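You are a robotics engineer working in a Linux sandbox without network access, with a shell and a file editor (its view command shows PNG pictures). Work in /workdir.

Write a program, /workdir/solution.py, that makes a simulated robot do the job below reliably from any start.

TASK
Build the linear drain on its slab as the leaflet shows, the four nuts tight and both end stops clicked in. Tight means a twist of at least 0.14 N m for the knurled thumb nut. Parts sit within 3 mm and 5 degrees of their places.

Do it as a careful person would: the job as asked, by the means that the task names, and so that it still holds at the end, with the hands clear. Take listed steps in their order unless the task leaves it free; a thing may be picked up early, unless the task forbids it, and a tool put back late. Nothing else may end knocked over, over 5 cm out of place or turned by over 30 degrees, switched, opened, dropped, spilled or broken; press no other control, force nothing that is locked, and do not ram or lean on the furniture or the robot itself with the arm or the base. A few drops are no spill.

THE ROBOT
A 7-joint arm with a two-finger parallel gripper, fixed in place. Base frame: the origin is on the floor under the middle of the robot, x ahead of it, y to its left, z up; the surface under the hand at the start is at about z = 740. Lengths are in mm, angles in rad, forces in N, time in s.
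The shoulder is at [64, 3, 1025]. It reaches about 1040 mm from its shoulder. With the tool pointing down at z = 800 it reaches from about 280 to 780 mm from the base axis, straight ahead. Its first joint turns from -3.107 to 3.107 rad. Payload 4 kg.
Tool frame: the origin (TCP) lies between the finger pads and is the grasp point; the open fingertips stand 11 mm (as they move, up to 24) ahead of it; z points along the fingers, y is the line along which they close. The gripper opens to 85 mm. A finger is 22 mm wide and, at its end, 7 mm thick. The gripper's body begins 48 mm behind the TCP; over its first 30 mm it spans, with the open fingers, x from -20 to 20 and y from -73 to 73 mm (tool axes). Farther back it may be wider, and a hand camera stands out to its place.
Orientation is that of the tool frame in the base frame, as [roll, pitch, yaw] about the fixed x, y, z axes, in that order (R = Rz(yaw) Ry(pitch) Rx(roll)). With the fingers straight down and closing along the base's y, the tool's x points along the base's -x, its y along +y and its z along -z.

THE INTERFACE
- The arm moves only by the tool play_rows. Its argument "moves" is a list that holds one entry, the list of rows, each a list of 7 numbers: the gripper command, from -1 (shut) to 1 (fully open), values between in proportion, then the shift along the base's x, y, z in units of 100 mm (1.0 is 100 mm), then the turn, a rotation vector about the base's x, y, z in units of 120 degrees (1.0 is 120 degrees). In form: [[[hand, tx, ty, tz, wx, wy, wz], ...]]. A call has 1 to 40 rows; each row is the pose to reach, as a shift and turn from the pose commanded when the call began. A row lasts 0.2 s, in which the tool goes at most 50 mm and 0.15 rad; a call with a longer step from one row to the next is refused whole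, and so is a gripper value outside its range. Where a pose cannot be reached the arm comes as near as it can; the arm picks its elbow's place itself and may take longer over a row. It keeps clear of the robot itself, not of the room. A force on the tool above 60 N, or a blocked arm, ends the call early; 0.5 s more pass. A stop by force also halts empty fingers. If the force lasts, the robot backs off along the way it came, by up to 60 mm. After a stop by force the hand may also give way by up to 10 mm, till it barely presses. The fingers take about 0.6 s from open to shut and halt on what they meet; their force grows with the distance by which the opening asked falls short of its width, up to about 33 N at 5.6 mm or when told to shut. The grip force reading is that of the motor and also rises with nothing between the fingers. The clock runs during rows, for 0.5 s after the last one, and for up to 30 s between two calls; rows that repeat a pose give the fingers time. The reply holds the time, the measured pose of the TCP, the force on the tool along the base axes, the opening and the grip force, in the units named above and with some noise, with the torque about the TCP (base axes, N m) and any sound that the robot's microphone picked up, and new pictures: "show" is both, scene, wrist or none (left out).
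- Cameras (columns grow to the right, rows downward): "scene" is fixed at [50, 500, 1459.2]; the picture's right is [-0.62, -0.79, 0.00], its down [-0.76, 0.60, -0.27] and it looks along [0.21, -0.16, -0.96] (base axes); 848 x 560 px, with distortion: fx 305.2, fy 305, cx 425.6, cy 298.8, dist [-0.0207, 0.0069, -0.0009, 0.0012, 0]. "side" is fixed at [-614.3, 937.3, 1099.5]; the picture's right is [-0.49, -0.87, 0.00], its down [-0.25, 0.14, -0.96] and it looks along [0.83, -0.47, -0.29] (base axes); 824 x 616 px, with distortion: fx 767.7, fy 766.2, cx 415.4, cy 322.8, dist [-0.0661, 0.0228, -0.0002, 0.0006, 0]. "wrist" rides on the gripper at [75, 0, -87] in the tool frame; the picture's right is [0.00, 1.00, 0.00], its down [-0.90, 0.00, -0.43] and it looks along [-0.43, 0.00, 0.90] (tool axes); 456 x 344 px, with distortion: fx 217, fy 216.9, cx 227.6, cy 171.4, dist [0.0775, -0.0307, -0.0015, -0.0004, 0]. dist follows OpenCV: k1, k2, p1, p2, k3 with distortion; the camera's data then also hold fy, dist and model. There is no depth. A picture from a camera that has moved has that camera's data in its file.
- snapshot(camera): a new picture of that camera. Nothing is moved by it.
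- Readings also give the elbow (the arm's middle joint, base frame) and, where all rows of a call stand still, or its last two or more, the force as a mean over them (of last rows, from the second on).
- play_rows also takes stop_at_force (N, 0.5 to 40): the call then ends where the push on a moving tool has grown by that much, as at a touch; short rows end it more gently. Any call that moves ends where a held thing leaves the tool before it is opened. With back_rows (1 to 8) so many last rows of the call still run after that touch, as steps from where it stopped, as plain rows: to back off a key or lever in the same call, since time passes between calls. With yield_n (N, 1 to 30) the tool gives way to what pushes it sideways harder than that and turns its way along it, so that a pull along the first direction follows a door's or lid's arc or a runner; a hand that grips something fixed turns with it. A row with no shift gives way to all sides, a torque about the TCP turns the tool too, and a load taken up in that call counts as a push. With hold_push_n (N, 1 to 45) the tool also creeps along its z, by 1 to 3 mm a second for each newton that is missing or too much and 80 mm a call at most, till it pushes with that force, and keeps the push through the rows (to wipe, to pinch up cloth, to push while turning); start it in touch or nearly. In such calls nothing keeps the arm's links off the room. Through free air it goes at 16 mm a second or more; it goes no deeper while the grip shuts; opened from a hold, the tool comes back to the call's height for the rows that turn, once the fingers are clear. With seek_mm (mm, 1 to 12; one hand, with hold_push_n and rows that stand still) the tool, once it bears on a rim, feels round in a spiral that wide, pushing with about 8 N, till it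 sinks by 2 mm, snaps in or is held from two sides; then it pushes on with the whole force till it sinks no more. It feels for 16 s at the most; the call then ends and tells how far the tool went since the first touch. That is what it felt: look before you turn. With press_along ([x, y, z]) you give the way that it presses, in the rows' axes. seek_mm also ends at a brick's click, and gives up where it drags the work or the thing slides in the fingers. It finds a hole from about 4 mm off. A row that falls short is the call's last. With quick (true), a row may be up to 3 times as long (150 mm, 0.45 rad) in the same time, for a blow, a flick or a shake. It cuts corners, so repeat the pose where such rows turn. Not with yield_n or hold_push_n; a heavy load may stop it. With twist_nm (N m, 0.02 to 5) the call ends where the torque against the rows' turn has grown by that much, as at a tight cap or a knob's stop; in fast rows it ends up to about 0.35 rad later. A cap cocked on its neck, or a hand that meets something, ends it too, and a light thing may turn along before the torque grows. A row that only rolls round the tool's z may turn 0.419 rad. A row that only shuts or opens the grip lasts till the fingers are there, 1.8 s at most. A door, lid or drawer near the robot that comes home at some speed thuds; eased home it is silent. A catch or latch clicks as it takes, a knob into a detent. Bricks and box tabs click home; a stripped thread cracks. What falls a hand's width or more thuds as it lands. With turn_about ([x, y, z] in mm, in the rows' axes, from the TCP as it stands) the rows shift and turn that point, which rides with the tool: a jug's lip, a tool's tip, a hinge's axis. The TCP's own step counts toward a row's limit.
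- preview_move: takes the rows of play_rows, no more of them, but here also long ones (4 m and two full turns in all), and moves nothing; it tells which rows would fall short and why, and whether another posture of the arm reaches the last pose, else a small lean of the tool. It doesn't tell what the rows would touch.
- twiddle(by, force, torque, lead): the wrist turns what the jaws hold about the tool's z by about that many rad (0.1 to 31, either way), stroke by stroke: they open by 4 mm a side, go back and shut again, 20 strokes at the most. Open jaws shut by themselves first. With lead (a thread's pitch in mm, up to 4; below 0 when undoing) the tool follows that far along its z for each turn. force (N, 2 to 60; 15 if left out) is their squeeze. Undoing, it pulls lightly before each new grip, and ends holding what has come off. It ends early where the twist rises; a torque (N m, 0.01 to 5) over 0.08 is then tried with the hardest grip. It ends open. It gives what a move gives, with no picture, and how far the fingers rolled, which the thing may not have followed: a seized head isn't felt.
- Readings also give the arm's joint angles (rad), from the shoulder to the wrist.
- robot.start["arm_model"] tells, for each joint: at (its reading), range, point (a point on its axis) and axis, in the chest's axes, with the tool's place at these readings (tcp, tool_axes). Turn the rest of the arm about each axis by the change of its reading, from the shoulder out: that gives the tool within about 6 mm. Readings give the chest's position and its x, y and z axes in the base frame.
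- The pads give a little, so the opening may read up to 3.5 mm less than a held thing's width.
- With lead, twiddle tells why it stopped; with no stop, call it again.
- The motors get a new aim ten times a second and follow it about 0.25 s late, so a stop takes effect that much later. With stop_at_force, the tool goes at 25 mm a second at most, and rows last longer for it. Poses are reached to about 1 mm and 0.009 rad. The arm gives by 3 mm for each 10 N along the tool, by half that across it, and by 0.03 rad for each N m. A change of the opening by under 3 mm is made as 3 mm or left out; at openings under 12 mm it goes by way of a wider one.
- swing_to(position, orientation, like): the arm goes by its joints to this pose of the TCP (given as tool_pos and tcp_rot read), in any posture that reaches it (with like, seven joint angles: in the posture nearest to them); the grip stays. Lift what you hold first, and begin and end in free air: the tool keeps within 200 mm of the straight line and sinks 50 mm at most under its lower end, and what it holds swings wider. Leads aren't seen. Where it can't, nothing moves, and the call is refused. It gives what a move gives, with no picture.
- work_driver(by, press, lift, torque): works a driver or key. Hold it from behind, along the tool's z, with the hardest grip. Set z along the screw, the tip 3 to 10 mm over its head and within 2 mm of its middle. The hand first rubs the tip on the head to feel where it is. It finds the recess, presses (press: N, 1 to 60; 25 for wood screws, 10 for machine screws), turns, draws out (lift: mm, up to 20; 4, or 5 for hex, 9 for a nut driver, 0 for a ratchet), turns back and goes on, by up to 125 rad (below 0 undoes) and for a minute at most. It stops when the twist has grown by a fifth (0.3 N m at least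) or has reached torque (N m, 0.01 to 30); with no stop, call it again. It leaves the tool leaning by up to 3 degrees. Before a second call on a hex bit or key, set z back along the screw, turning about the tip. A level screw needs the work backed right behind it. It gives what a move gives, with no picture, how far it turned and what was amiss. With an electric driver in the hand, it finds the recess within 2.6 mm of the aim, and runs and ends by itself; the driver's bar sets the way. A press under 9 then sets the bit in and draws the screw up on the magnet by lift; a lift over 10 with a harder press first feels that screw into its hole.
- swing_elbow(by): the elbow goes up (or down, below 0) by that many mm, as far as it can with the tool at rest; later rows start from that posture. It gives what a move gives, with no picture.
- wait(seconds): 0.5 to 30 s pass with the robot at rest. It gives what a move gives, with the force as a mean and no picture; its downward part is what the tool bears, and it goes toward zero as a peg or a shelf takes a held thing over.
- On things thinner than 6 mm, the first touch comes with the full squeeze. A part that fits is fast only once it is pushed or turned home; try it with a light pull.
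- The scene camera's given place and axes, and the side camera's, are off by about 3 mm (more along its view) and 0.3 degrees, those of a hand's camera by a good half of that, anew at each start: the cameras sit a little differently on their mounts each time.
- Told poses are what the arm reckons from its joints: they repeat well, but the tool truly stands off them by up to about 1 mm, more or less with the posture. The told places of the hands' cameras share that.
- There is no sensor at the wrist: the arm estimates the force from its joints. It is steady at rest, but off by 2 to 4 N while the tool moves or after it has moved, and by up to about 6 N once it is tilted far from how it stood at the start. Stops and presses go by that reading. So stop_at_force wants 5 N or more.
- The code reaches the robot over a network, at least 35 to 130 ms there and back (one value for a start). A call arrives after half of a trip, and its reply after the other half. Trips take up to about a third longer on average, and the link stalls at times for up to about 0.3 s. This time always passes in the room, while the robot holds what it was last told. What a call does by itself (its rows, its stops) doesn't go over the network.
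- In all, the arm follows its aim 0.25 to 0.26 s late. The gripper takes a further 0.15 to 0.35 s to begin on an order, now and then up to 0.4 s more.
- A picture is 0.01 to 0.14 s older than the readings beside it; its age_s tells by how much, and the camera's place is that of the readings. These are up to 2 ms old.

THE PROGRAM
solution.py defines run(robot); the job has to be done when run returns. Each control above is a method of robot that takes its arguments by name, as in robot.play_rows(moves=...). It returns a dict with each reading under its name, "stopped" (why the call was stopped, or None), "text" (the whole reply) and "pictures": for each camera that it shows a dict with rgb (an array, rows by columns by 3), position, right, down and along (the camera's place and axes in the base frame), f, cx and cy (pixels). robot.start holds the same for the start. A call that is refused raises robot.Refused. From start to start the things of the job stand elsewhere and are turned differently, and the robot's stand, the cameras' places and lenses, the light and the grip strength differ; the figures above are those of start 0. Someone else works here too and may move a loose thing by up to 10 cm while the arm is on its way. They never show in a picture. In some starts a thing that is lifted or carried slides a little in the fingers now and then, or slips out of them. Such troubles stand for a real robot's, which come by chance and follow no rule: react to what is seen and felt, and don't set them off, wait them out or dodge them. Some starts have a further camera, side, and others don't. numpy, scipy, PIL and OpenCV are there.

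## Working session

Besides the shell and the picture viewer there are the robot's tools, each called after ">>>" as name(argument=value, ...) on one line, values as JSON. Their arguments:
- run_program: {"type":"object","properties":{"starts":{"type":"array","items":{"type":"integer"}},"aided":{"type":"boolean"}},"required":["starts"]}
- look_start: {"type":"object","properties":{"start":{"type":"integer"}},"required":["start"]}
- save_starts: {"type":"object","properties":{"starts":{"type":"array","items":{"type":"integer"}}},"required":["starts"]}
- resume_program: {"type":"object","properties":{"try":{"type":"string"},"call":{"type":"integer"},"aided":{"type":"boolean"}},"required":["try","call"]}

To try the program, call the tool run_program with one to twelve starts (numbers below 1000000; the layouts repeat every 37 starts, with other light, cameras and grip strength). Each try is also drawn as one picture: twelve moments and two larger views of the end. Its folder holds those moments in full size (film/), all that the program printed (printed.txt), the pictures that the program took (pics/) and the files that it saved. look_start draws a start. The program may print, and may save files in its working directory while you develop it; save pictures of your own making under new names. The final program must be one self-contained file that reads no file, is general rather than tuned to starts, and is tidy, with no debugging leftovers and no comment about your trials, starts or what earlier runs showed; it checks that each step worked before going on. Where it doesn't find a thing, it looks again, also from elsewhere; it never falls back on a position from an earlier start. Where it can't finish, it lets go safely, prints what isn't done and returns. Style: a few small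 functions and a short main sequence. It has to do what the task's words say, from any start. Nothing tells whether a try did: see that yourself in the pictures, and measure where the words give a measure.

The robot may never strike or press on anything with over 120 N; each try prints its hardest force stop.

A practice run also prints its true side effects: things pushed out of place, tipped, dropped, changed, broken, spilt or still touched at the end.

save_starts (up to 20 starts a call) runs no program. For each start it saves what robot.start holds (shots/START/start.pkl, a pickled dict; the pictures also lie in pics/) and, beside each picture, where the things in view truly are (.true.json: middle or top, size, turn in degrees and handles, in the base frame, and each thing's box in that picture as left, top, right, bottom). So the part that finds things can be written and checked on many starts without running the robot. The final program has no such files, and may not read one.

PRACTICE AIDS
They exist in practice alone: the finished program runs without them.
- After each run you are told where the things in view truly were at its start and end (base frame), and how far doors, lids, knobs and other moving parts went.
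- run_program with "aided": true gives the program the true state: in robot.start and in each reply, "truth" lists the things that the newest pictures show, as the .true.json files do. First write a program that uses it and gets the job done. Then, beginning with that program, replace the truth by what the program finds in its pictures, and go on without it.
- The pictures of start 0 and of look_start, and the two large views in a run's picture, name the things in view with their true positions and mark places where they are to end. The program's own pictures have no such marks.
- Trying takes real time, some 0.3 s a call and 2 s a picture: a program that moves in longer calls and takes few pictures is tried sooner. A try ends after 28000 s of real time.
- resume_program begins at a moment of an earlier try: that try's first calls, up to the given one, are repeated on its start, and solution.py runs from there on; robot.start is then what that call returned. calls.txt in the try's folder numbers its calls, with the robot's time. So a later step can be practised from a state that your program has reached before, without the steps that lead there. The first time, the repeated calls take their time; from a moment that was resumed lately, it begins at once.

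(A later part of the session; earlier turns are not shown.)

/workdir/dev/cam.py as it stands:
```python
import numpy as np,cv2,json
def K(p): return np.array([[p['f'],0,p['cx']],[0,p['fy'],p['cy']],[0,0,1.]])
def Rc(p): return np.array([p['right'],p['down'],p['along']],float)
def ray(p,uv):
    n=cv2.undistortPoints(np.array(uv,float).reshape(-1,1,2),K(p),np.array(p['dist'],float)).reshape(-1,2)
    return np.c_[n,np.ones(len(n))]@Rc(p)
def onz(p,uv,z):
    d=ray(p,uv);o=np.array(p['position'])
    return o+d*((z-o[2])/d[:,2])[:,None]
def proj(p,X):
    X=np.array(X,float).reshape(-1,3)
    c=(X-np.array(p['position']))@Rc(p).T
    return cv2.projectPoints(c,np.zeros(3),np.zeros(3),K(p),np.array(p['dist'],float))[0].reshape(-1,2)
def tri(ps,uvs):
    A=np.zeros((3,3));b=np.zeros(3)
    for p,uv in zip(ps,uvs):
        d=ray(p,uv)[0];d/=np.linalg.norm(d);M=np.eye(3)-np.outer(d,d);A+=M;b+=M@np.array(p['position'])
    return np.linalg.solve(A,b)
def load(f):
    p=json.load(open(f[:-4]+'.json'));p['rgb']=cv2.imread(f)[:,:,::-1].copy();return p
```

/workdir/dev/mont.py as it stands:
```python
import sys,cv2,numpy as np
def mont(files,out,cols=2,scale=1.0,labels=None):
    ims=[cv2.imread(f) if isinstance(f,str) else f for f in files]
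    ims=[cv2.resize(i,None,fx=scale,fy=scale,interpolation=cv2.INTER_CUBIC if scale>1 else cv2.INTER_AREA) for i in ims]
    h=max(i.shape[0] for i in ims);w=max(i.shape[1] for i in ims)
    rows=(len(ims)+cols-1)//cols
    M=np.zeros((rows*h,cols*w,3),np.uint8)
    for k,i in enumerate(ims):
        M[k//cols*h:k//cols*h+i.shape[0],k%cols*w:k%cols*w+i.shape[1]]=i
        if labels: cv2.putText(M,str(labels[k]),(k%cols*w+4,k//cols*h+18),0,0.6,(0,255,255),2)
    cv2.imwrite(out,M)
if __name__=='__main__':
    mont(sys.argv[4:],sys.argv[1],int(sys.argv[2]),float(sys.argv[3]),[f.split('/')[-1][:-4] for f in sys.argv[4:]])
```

View /workdir/dev/m1.png

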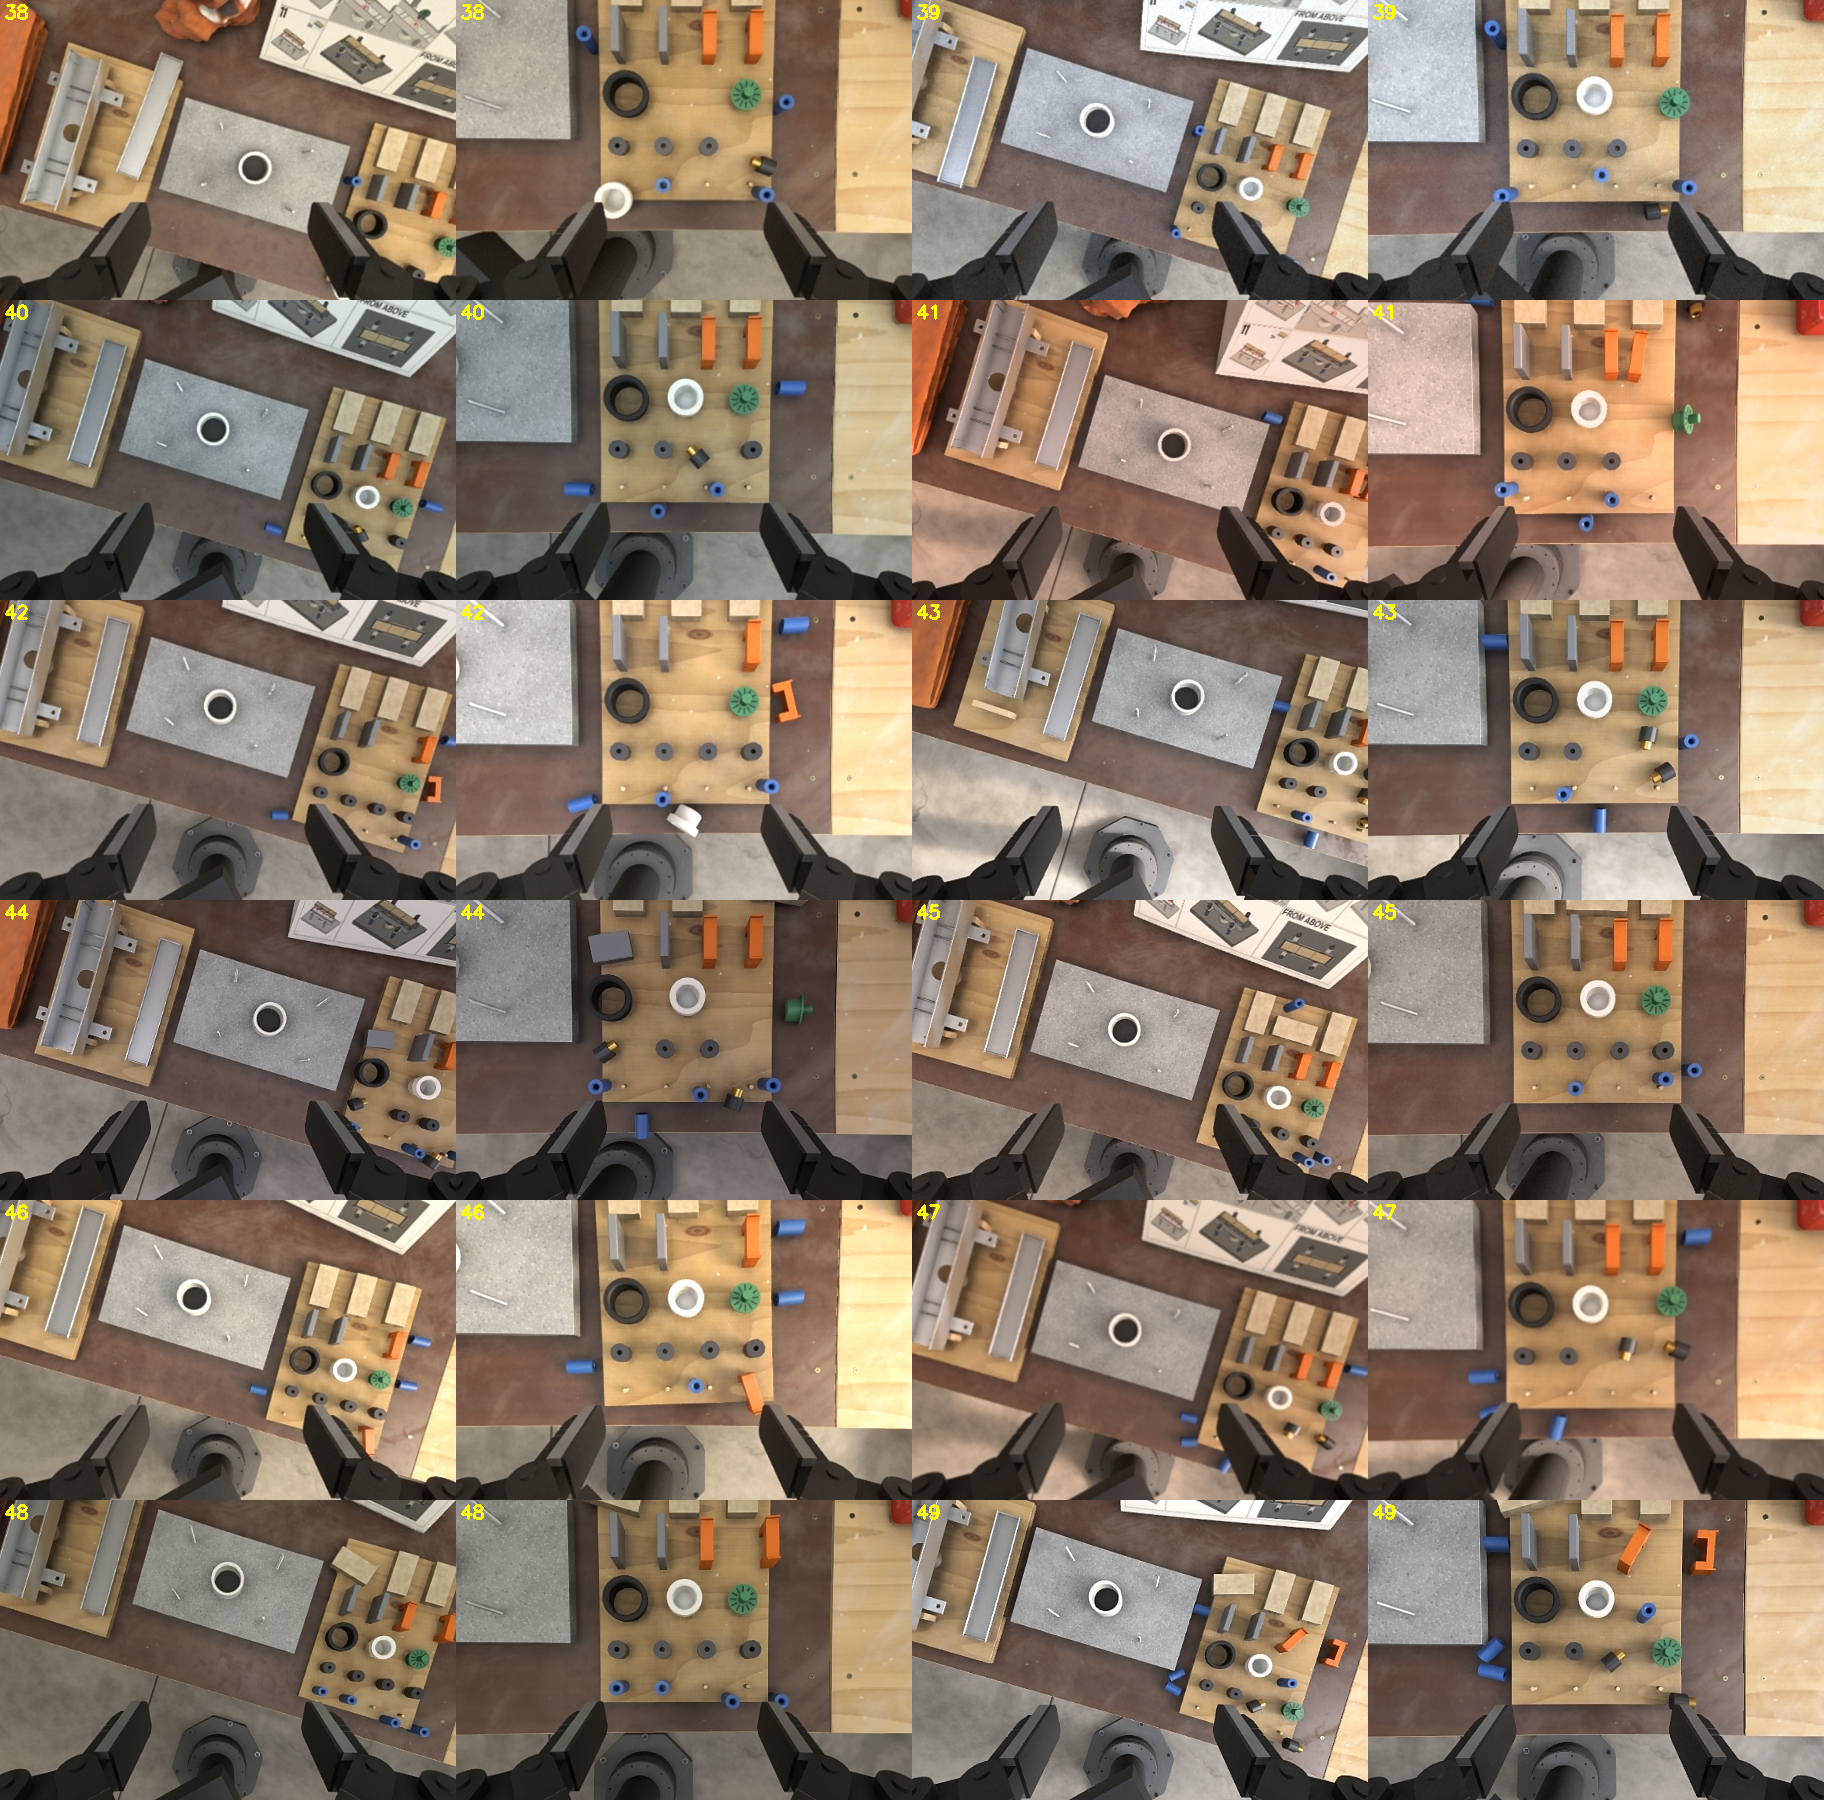

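```bash
cd /workdir; cat > dev/ortho.py <<'E'
import sys; sys.path.insert(0,'/workdir/dev')
from cam import *
def ortho(p,o,ex,ey,xr,yr,s=5,grid=10):
    xs=np.arange(xr[0],xr[1],1/s);ys=np.arange(yr[1],yr[0],-1/s)
    X=np.array(o,float)+xs[None,:,None]*np.array(ex)+ys[:,None,None]*np.array(ey)
    uv=proj(p,X).reshape(len(ys),len(xs),2).astype(np.float32)
    im=cv2.remap(p['rgb'][:,:,::-1].copy(),uv[...,0],uv[...,1],cv2.INTER_CUBIC)
    for x in range(int(np.ceil(xr[0]/grid))*grid,int(xr[1]),grid):
        for y in range(int(np.ceil(yr[0]/grid))*grid,int(yr[1]),grid):
            cv2.circle(im,(int((x-xr[0])*s),int((yr[1]-y)*s)),1,(0,0,255) if x and y else (0,255,0),-1)
    return im
E
python3 - <<'E'
import sys; sys.path.insert(0,'dev')
from ortho import *
from mont import mont
from scipy.spatial.transform import Rotation as Rot
import re
# held parts: plane through tool axis perpendicular to camera
L=[l for l in open('runs/008_start3/printed.txt') if 'tool_pos' in l]
calls=[l for l in L]
import glob
fs=sorted(glob.glob('runs/008_start3/pics/*scene.png'))[1:]
poses=[]
for l in L:
    p=np.array(eval(re.search(r'tool_pos: (\[.*?\])',l)[1]));R=Rot.from_euler('xyz',eval(re.search(r'tcp_rot: (\[.*?\])',l)[1])).as_matrix()
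    if p[2]>1150: poses.append((p,R))
hi=[(p,R) for p,R in poses if p[2]>1185]
print(len(hi),[int(p[2]) for p,R in hi])
ims=[]
for k in (3,6,9,12,15,16,18,19):
    c=load(fs[k]);p,R=hi[k]
    ex=R[:,1] if k%3==0 else R[:,0]
    ims.append(ortho(c,p,ex,-R[:,2],(-30,30),(-55,5),7.5,5))
mont(ims,'dev/m1.png',4)
E
```

```text
21 [1205, 1207, 1208, 1219, 1219, 1219, 1217, 1218, 1218, 1208, 1209, 1209, 1219, 1219, 1219, 1209, 1209, 1209, 1209, 1210, 1209]
```

View /workdir/dev/m1.png

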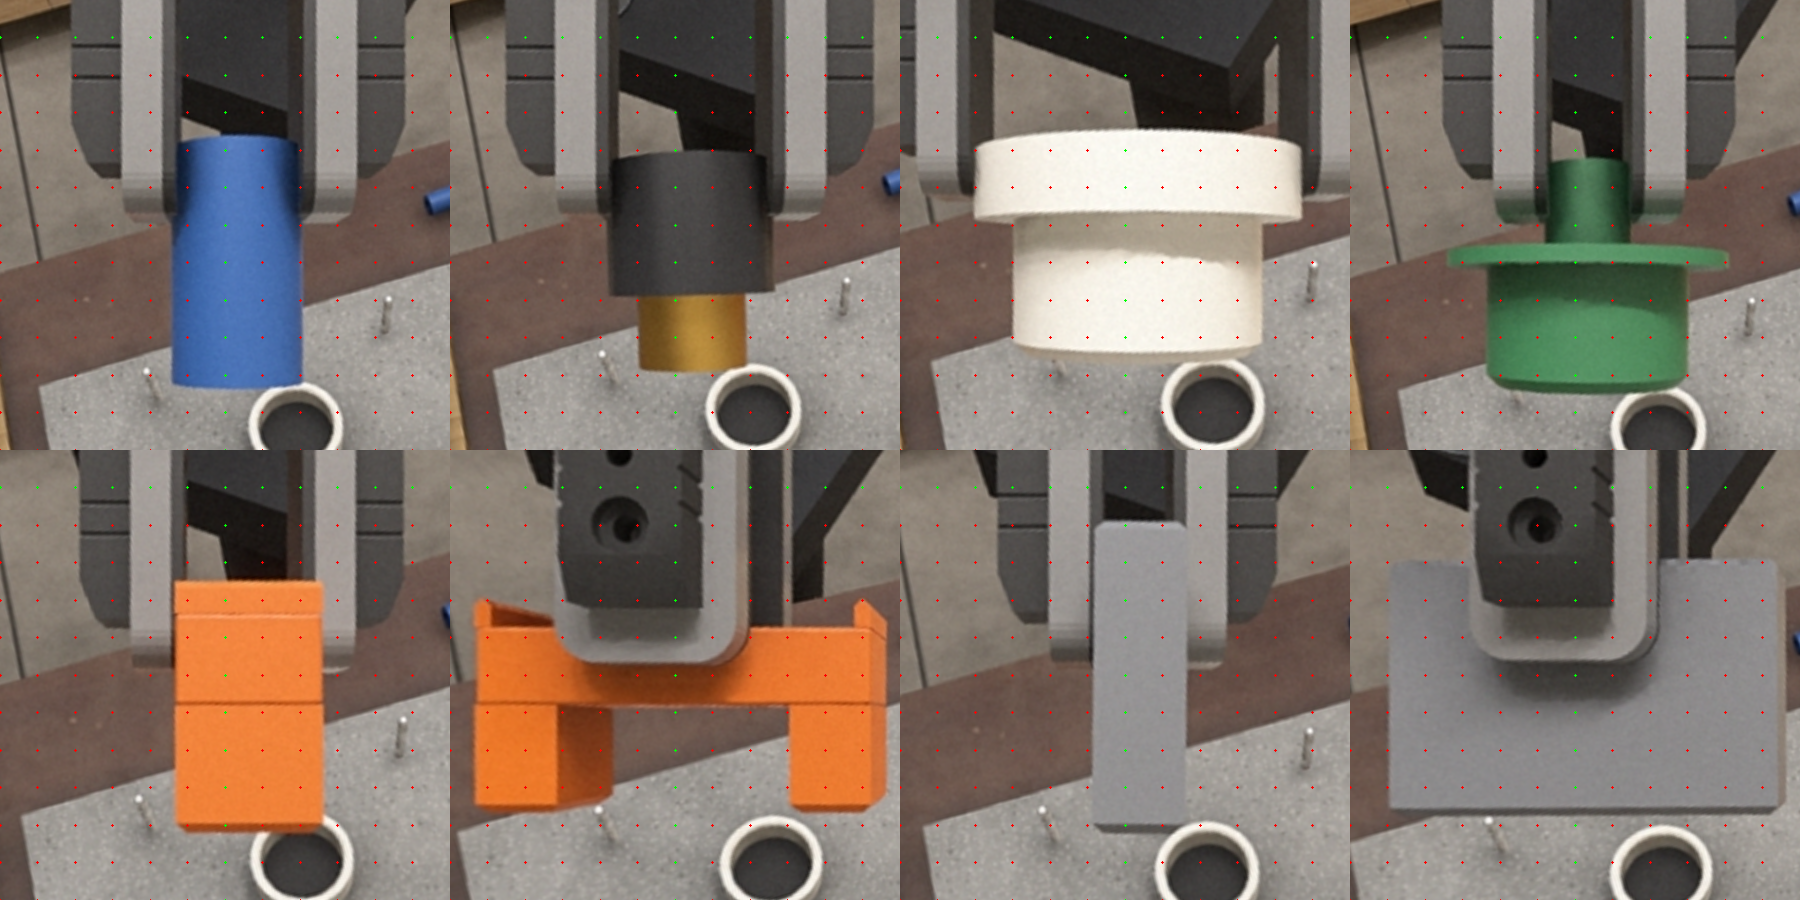

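```bash
cd /workdir
python3 - <<'E'
import sys; sys.path.insert(0,'dev')
from ortho import *
from mont import mont
import glob
D='runs/006_start0/pics/'
a=np.radians(43.3);ex=np.array([np.cos(a),np.sin(a),0]);ey=np.array([-np.sin(a),np.cos(a),0])
p=load(D+'015_wrist.png');q=load(D+'020_wrist.png');r=load(D+'018_wrist.png')
o=np.array([-81,747,0.])
ims=[ortho(p,o+[0,0,773],ex,ey,(-150,150),(-20,75),6),ortho(p,o+[0,0,803],ex,ey,(-150,150),(-35,35),6)]
e=np.hstack([ortho(q,o+[0,0,774],ex,ey,(-145,-45),(-35,35),6),ortho(q,o+[0,0,803],ex,ey,(-145,-45),(-35,35),6),ortho(r,o+[0,0,803],ex,ey,(-145,-45),(-35,35),6)])
cv2.imwrite('dev/m1.png',np.vstack(ims+[e]))
E
```

```text
(no output)
```

View /workdir/dev/m1.png

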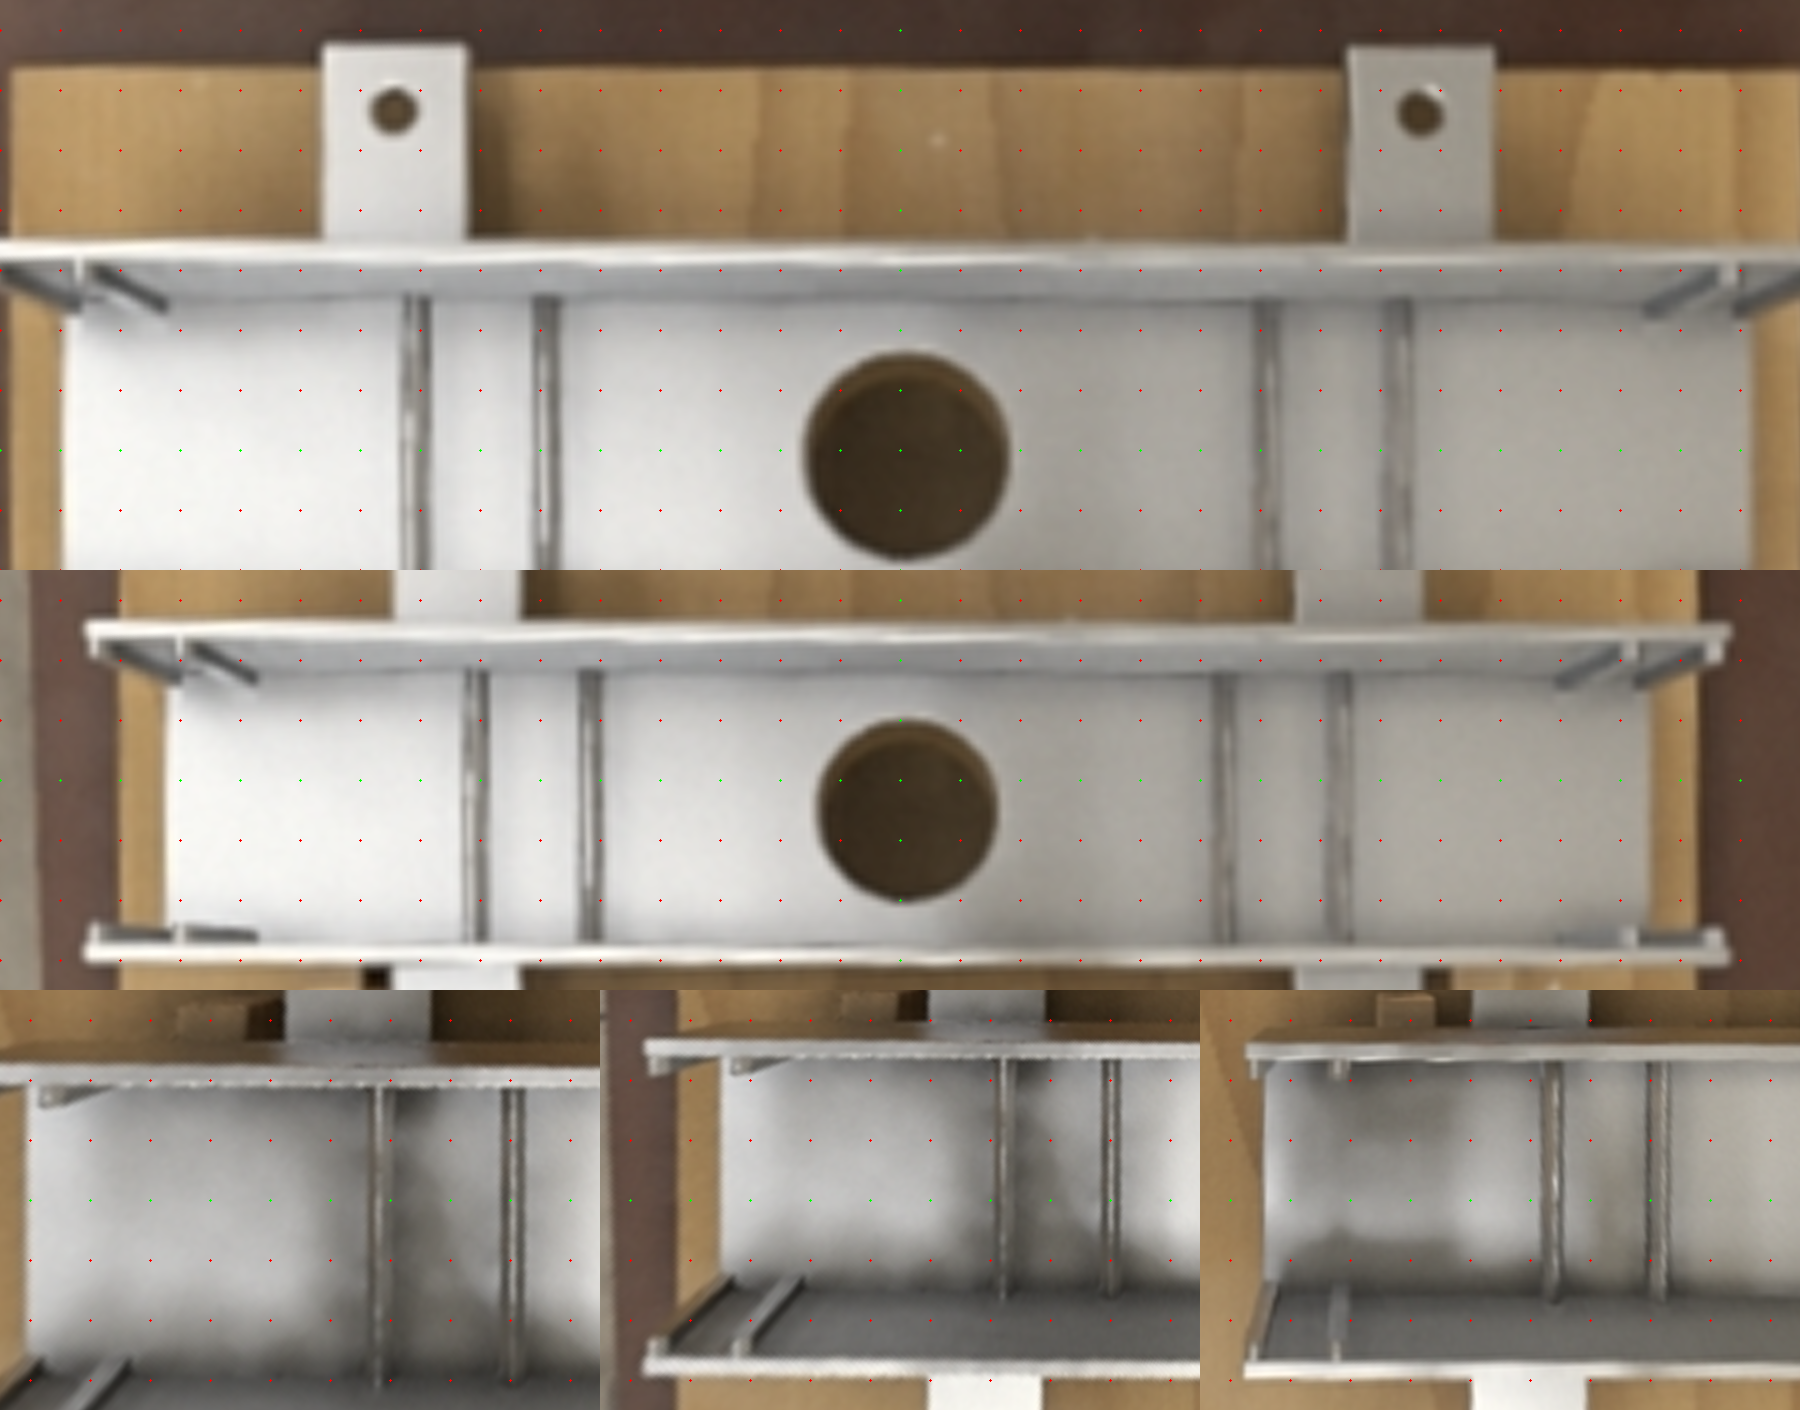

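```bash
cd /workdir; cat > dev/p1_geo.py <<'E'
import cv2
import numpy as np
from scipy import ndimage
from scipy.spatial.transform import Rotation

X, Y, Z = np.eye(3)


# ---------------------------------------------------------------- geometry

def unit(v):
    return v / (np.linalg.norm(v, axis=-1, keepdims=True) + 1e-12)


def turn(axis, degrees):
    return Rotation.from_rotvec(np.radians(degrees) * np.asarray(axis, float)).as_matrix()


def pose(place=(0, 0, 0), axes=np.eye(3)):
    matrix = np.eye(4)
    matrix[:3, :3], matrix[:3, 3] = axes, place
    return matrix


def inverse(matrix):
    return pose(-matrix[:3, :3].T @ matrix[:3, 3], matrix[:3, :3].T)


def apply(matrix, points):
    return np.asarray(points, float) @ matrix[:3, :3].T + matrix[:3, 3]


def shifted(matrix, shift):
    return pose(matrix[:3, 3] + shift, matrix[:3, :3])


def nudged(matrix, step):
    """The pose shifted by step[:3] and turned by the rotation vector step[3:], in base axes."""
    return pose(matrix[:3, 3] + step[:3], Rotation.from_rotvec(step[3:]).as_matrix() @ matrix[:3, :3])


def difference(goal, now):
    """The step that nudges one pose to another."""
    return np.r_[goal[:3, 3] - now[:3, 3], Rotation.from_matrix(goal[:3, :3] @ now[:3, :3].T).as_rotvec()]


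def angle(a, b):
    return np.degrees(np.arccos(np.clip(unit(a) @ unit(b), -1, 1)))


def heading(v):
    return np.degrees(np.arctan2(v[1], v[0]))


def box(xs, ys, zs):
    corners = np.array([(x, y, z) for x in sorted(xs) for y in sorted(ys) for z in sorted(zs)], float)
    return corners, [(0, 1, 3, 2), (4, 6, 7, 5), (0, 4, 5, 1), (2, 3, 7, 6), (0, 2, 6, 4), (1, 5, 7, 3)]


def lathe(profile, at=(0, 0), sides=32):
    """A (radius, height) profile, running upward on the outside, spun about z."""
    spin = np.arange(sides) * 2 * np.pi / sides
    points = np.array([(at[0] + r * np.cos(a), at[1] + r * np.sin(a), z) for r, z in profile for a in spin])
    return points, [(i * sides + j, i * sides + (j + 1) % sides, (i + 1) * sides + (j + 1) % sides, (i + 1) * sides + j)
                    for i in range(len(profile) - 1) for j in range(sides)]


class Shape:
    """A solid made of four-sided faces, with sample points along its edges and over its skin."""

    def __init__(self, pieces, spacing=2.0):
        self.pieces = pieces
        samples, quads = [], []
        for points, faces in pieces:
            quads.append(points[np.array(faces)])
            normals = unit(np.cross(quads[-1][:, 2] - quads[-1][:, 0], quads[-1][:, 3] - quads[-1][:, 1]))
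            sides = {}
            for face, normal in zip(faces, normals):
                for a, b in zip(face, face[1:] + face[:1]):
                    sides.setdefault((min(a, b), max(a, b)), []).append(normal)
            for (a, b), pair in sides.items():
                along = points[b] - points[a]
                if len(pair) == 2 and pair[0] @ pair[1] < 0.9999 and along @ along > 1e-6:
                    count = max(1, round(np.linalg.norm(along) / spacing))
                    samples += [(points[a] + along * (k + 0.5) / count, along / count, *pair) for k in range(count)]
        self.points, tangents, self.left, self.right = np.array(samples).transpose(1, 0, 2)
        self.tangents, self.lengths = unit(tangents), np.linalg.norm(tangents, axis=1)
        self.sharp = np.sum(self.left * self.right, 1) < 0.8
        self.outward = unit(self.left + self.right)
        self.quads = np.concatenate(quads)
        self.corners = np.unique(self.quads.reshape(-1, 3).round(3), axis=0)
        self.radius = np.linalg.norm(self.corners, axis=1).max()

    def depth(self, eye, points):
        """Where the sight lines from eye to the points first meet the solid (1 is at the point)."""
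        quads = self.quads - eye
        normals = np.cross(quads[:, 2] - quads[:, 0], quads[:, 3] - quads[:, 1])
        offsets = np.sum(normals * quads[:, 0], 1)
        quads, normals, offsets = quads[offsets < 0], normals[offsets < 0], offsets[offsets < 0]
        rays = points - eye
        walls = np.cross(quads, np.roll(quads, -1, 1))
        hit = rays @ walls[:, 0].T <= 1e-6
        for k in (1, 2, 3):
            hit &= rays @ walls[:, k].T <= 1e-6
        ray, face = np.nonzero(hit)
        first = np.full(len(rays), np.inf)
        np.minimum.at(first, ray, offsets[face] / np.minimum(np.sum(rays[ray] * normals[face], 1), -1e-9))
        return first

    def edges(self, eye):
        """Indices of the edge samples seen from eye, and which of them lie on the outline."""
        sight = eye - self.points
        left, right = np.sum(self.left * sight, 1) > 0, np.sum(self.right * sight, 1) > 0
        index = np.flatnonzero((left != right) | (left & self.sharp))
        first = self.depth(eye, self.points[index] + 0.2 * self.outward[index])
        return index[first > 0.997], np.isinf(first[first > 0.997])
E
cat > dev/measure.py <<'E'
import sys,glob,json; sys.path.insert(0,'/workdir/dev')
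from p1_geo import *
from cam import load,proj
from scipy.optimize import least_squares
def rawproj(p,Xw,D):
    C=pose(p['position'],np.array([p['right'],p['down'],p['along']]).T)
    u,_,vt=np.linalg.svd(C[:3,:3]);C[:3,:3]=u@vt
    C=C@nudged(np.eye(4),D);c=apply(inverse(C),Xw);x,y=c[:,0]/c[:,2],c[:,1]/c[:,2];r=x*x+y*y;k1,k2,p1,p2,_=p['dist'];s=1+k1*r+k2*r*r
    return np.c_[p['f']*(x*s+2*p1*x*y+p2*(r+2*x*x))+p['cx'],p['fy']*(y*s+p1*(r+2*y*y)+2*p2*x*y)+p['cy']],C[:3,3]
def fingermask(p):
    m=np.ones(p['rgb'].shape[:2],np.uint8)
    if m.shape[0]==344:
        poly=np.array([(0,270),(55,255),(100,235),(128,199),(157,199),(157,240),(135,290),(150,305),(228,305),(228,344),(0,344)])
        cv2.fillPoly(m,[poly,np.c_[455-poly[:,0],poly[:,1]]],0);m[300:]=0
    return m
def measure(make,par,T,pics,D=np.zeros(6),sig=None,Dsig=1e-6,reach=(5,4,3,2,1.5,1.5),fixT=(0,0,0,1,1,0),out=None,minstr=4):
    names=list(par);x=np.r_[[par[n] for n in names],np.zeros(6),D];n=len(names);x0=x.copy()
    sg=np.r_[[3 if sig is None else sig.get(k,3) for k in names],np.where(fixT,1e-6,[20,20,20,.2,.2,.2]),np.array([1.7,1.7,1.7,.003,.003,.003])*Dsig]
    base=Shape(make(**par),2.5)
    # sample points are linear in the parameters
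    def pts(pp):
        A=np.concatenate([q for q,_ in make(**pp)]);return A
    V0=pts(par);dV=[pts({**par,k:par[k]+1})-V0 for k in names]
    own=[]
    off=0
    for points,faces in base.pieces:
        quads=points[np.array(faces)];normals=unit(np.cross(quads[:,2]-quads[:,0],quads[:,3]-quads[:,1]));sides={}
        for face,normal in zip(faces,normals):
            for a,b in zip(face,face[1:]+face[:1]): sides.setdefault((min(a,b),max(a,b)),[]).append(normal)
        for (a,b),pair in sides.items():
            al=points[b]-points[a]
            if len(pair)==2 and pair[0]@pair[1]<.9999 and al@al>1e-6:
                c=max(1,round(np.linalg.norm(al)/2.5));own+=[(a+off,b+off,(k+.5)/c) for k in range(c)]
        off+=len(points)
    own=np.array(own);ia,ib,t=own[:,0].astype(int),own[:,1].astype(int),own[:,2:]
    dP=np.array([d[ia]*(1-t)+d[ib]*t for d in dV]).reshape(n,len(ia),3)
    def world(x): return apply(nudged(T,x[n:n+6]),base.points+np.tensordot(x[:n]-x0[:n],dP,1))
    for L in reach:
        obs=[];W=world(x);Tn=nudged(T,x[n:n+6])
        for p in pics:
            _,eye=rawproj(p,W[:1],x[-6:]);idx,_=base.edges(apply(inverse(Tn),eye))
            u,_=rawproj(p,W[idx],x[-6:]);tg=unit(rawproj(p,W[idx]+base.tangents[idx]@Tn[:3,:3].T*.1,x[-6:])[0]-u);nn=np.c_[-tg[:,1],tg[:,0]]
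            h,w=p['rgb'].shape[:2];ok=(u[:,0]>6)&(u[:,0]<w-6)&(u[:,1]>6)&(u[:,1]<h-6);ok[ok]=fingermask(p)[u[ok,1].astype(int),u[ok,0].astype(int)]>0
            idx,u,tg,nn=idx[ok],u[ok],tg[ok],nn[ok]
            if not len(idx): obs.append((idx,u,nn,np.zeros(0)));continue
            s=np.arange(-L-1,L+1.01,.25);im=p['rgb'].astype(np.float32);prof=0
            for k in (-1,0,1):
                q=(u[:,None]+s[None,:,None]*nn[:,None]+k*tg[:,None]).astype(np.float32);prof=prof+cv2.remap(im,q[...,0],q[...,1],cv2.INTER_CUBIC)/3
            g=np.linalg.norm(prof[:,4:]-prof[:,:-4],axis=2);s=s[2:-2]
            pk=(g[:,1:-1]>g[:,2:])&(g[:,1:-1]>=g[:,:-2]);sc=pk*g[:,1:-1]/(g[:,1:-1]+20)*np.exp(-s[1:-1]**2/2/(L*.7)**2);j=sc.argmax(1)+1;r=np.arange(len(j))
            a,b,c=g[r,j-1],g[r,j],g[r,j+1];d=s[j]+.125*(a-c)/np.minimum(a-2*b+c,-1e-6);ok=(sc.max(1)>0)&(b>minstr)
            obs.append((idx[ok],(u+d[:,None]*nn)[ok],nn[ok],(b/(b+20))[ok]))
        def res(x):
            W=world(x);return np.concatenate([np.sum((rawproj(p,W[i],x[-6:])[0]-u)*nn,1)*w for p,(i,u,nn,w) in zip(pics,obs)]+[(x-x0)/sg*.3])
        x=least_squares(res,x,loss='soft_l1' if L>2 else 'cauchy',f_scale=.3,x_scale=sg,max_nfev=12).x
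    if out:
        ims=[];W=world(x)
        for p,(i,u,nn,w) in zip(pics,obs):
            if len(i)<10: continue
            v=rawproj(p,W[i],x[-6:])[0];lo=np.maximum(v.min(0).astype(int)-8,0);hi=v.max(0).astype(int)+8;k=min(8,800/(hi-lo).max())
            im=cv2.resize(p['rgb'][lo[1]:hi[1],lo[0]:hi[0],::-1].copy(),None,fx=k,fy=k,interpolation=cv2.INTER_CUBIC)
            for a in v: cv2.circle(im,tuple(((a-lo+.5)*k).astype(int)),1,(0,0,255),-1)
            ims.append(im)
        from mont import mont;mont(ims[:6],out,3 if len(ims)>4 else 2)
    r=res(x);return dict(zip(names,x[:n].round(2))),nudged(T,x[n:n+6]),x[-6:],np.median(np.abs(r))
E
python3 - <<'E'
import sys; sys.path.insert(0,'dev')
from measure import *
np.set_printoptions(precision=3,suppress=True)
pics=[load(f) for f in sorted(glob.glob('runs/006_start0/pics/*wrist.png'))]
def slab(L,W,H,ro,ri,rc,h,sx,sy,sh,sr,fl):
    return [box((-L,L),(-W,W),(-H,0)),lathe([(ro,0),(ro,h),(rc,h),(ri,h-2),(ri,fl),(0,fl)])]+[lathe([(sr,0),(sr,sh),(0,sh)],(a*sx,b*sy),12) for a in(-1,1) for b in (-1,1)]
par=dict(L=165,W=92,H=18,ro=30,ri=23.5,rc=24.5,h=18,sx=85,sy=56,sh=46,sr=3,fl=1)
T=pose((183,526,758),turn(Z,-45))
v=pics[1:6]+[pics[14]]
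par,T,D,e=measure(slab,par,T,v,Dsig=1,reach=(10,8,6,4,3),sig=dict(L=10,W=10,H=10,h=10,sh=10));print(par,T[:3,3],D,e)
par,T,D,e=measure(slab,par,T,v,D,Dsig=1,reach=(4,3,2,1.5,1.5),out='dev/m1.png');print(par,T[:3,3],heading(T[:3,0]),D,e)
E
```

```text
{'L': np.float64(169.68), 'W': np.float64(94.78), 'H': np.float64(-0.2), 'ro': np.float64(31.23), 'ri': np.float64(25.05), 'rc': np.float64(25.15), 'h': np.float64(21.82), 'sx': np.float64(84.99), 'sy': np.float64(57.01), 'sh': np.float64(47.15), 'sr': np.float64(1.86), 'fl': np.float64(1.12)} [185.229 522.474 759.823] [-0.002 -0.121 -4.109 -0.003  0.     0.002] 0.13203130266953478
{'L': np.float64(169.73), 'W': np.float64(94.82), 'H': np.float64(-1.14), 'ro': np.float64(31.14), 'ri': np.float64(25.07), 'rc': np.float64(25.11), 'h': np.float64(22.59), 'sx': np.float64(84.8), 'sy': np.float64(56.9), 'sh': np.float64(47.92), 'sr': np.float64(1.89), 'fl': np.float64(1.58)} [185.247 522.461 759.509] -45.1868688792469 [-0.074  0.175 -4.195 -0.002  0.001  0.002] 0.12429448281746838
```

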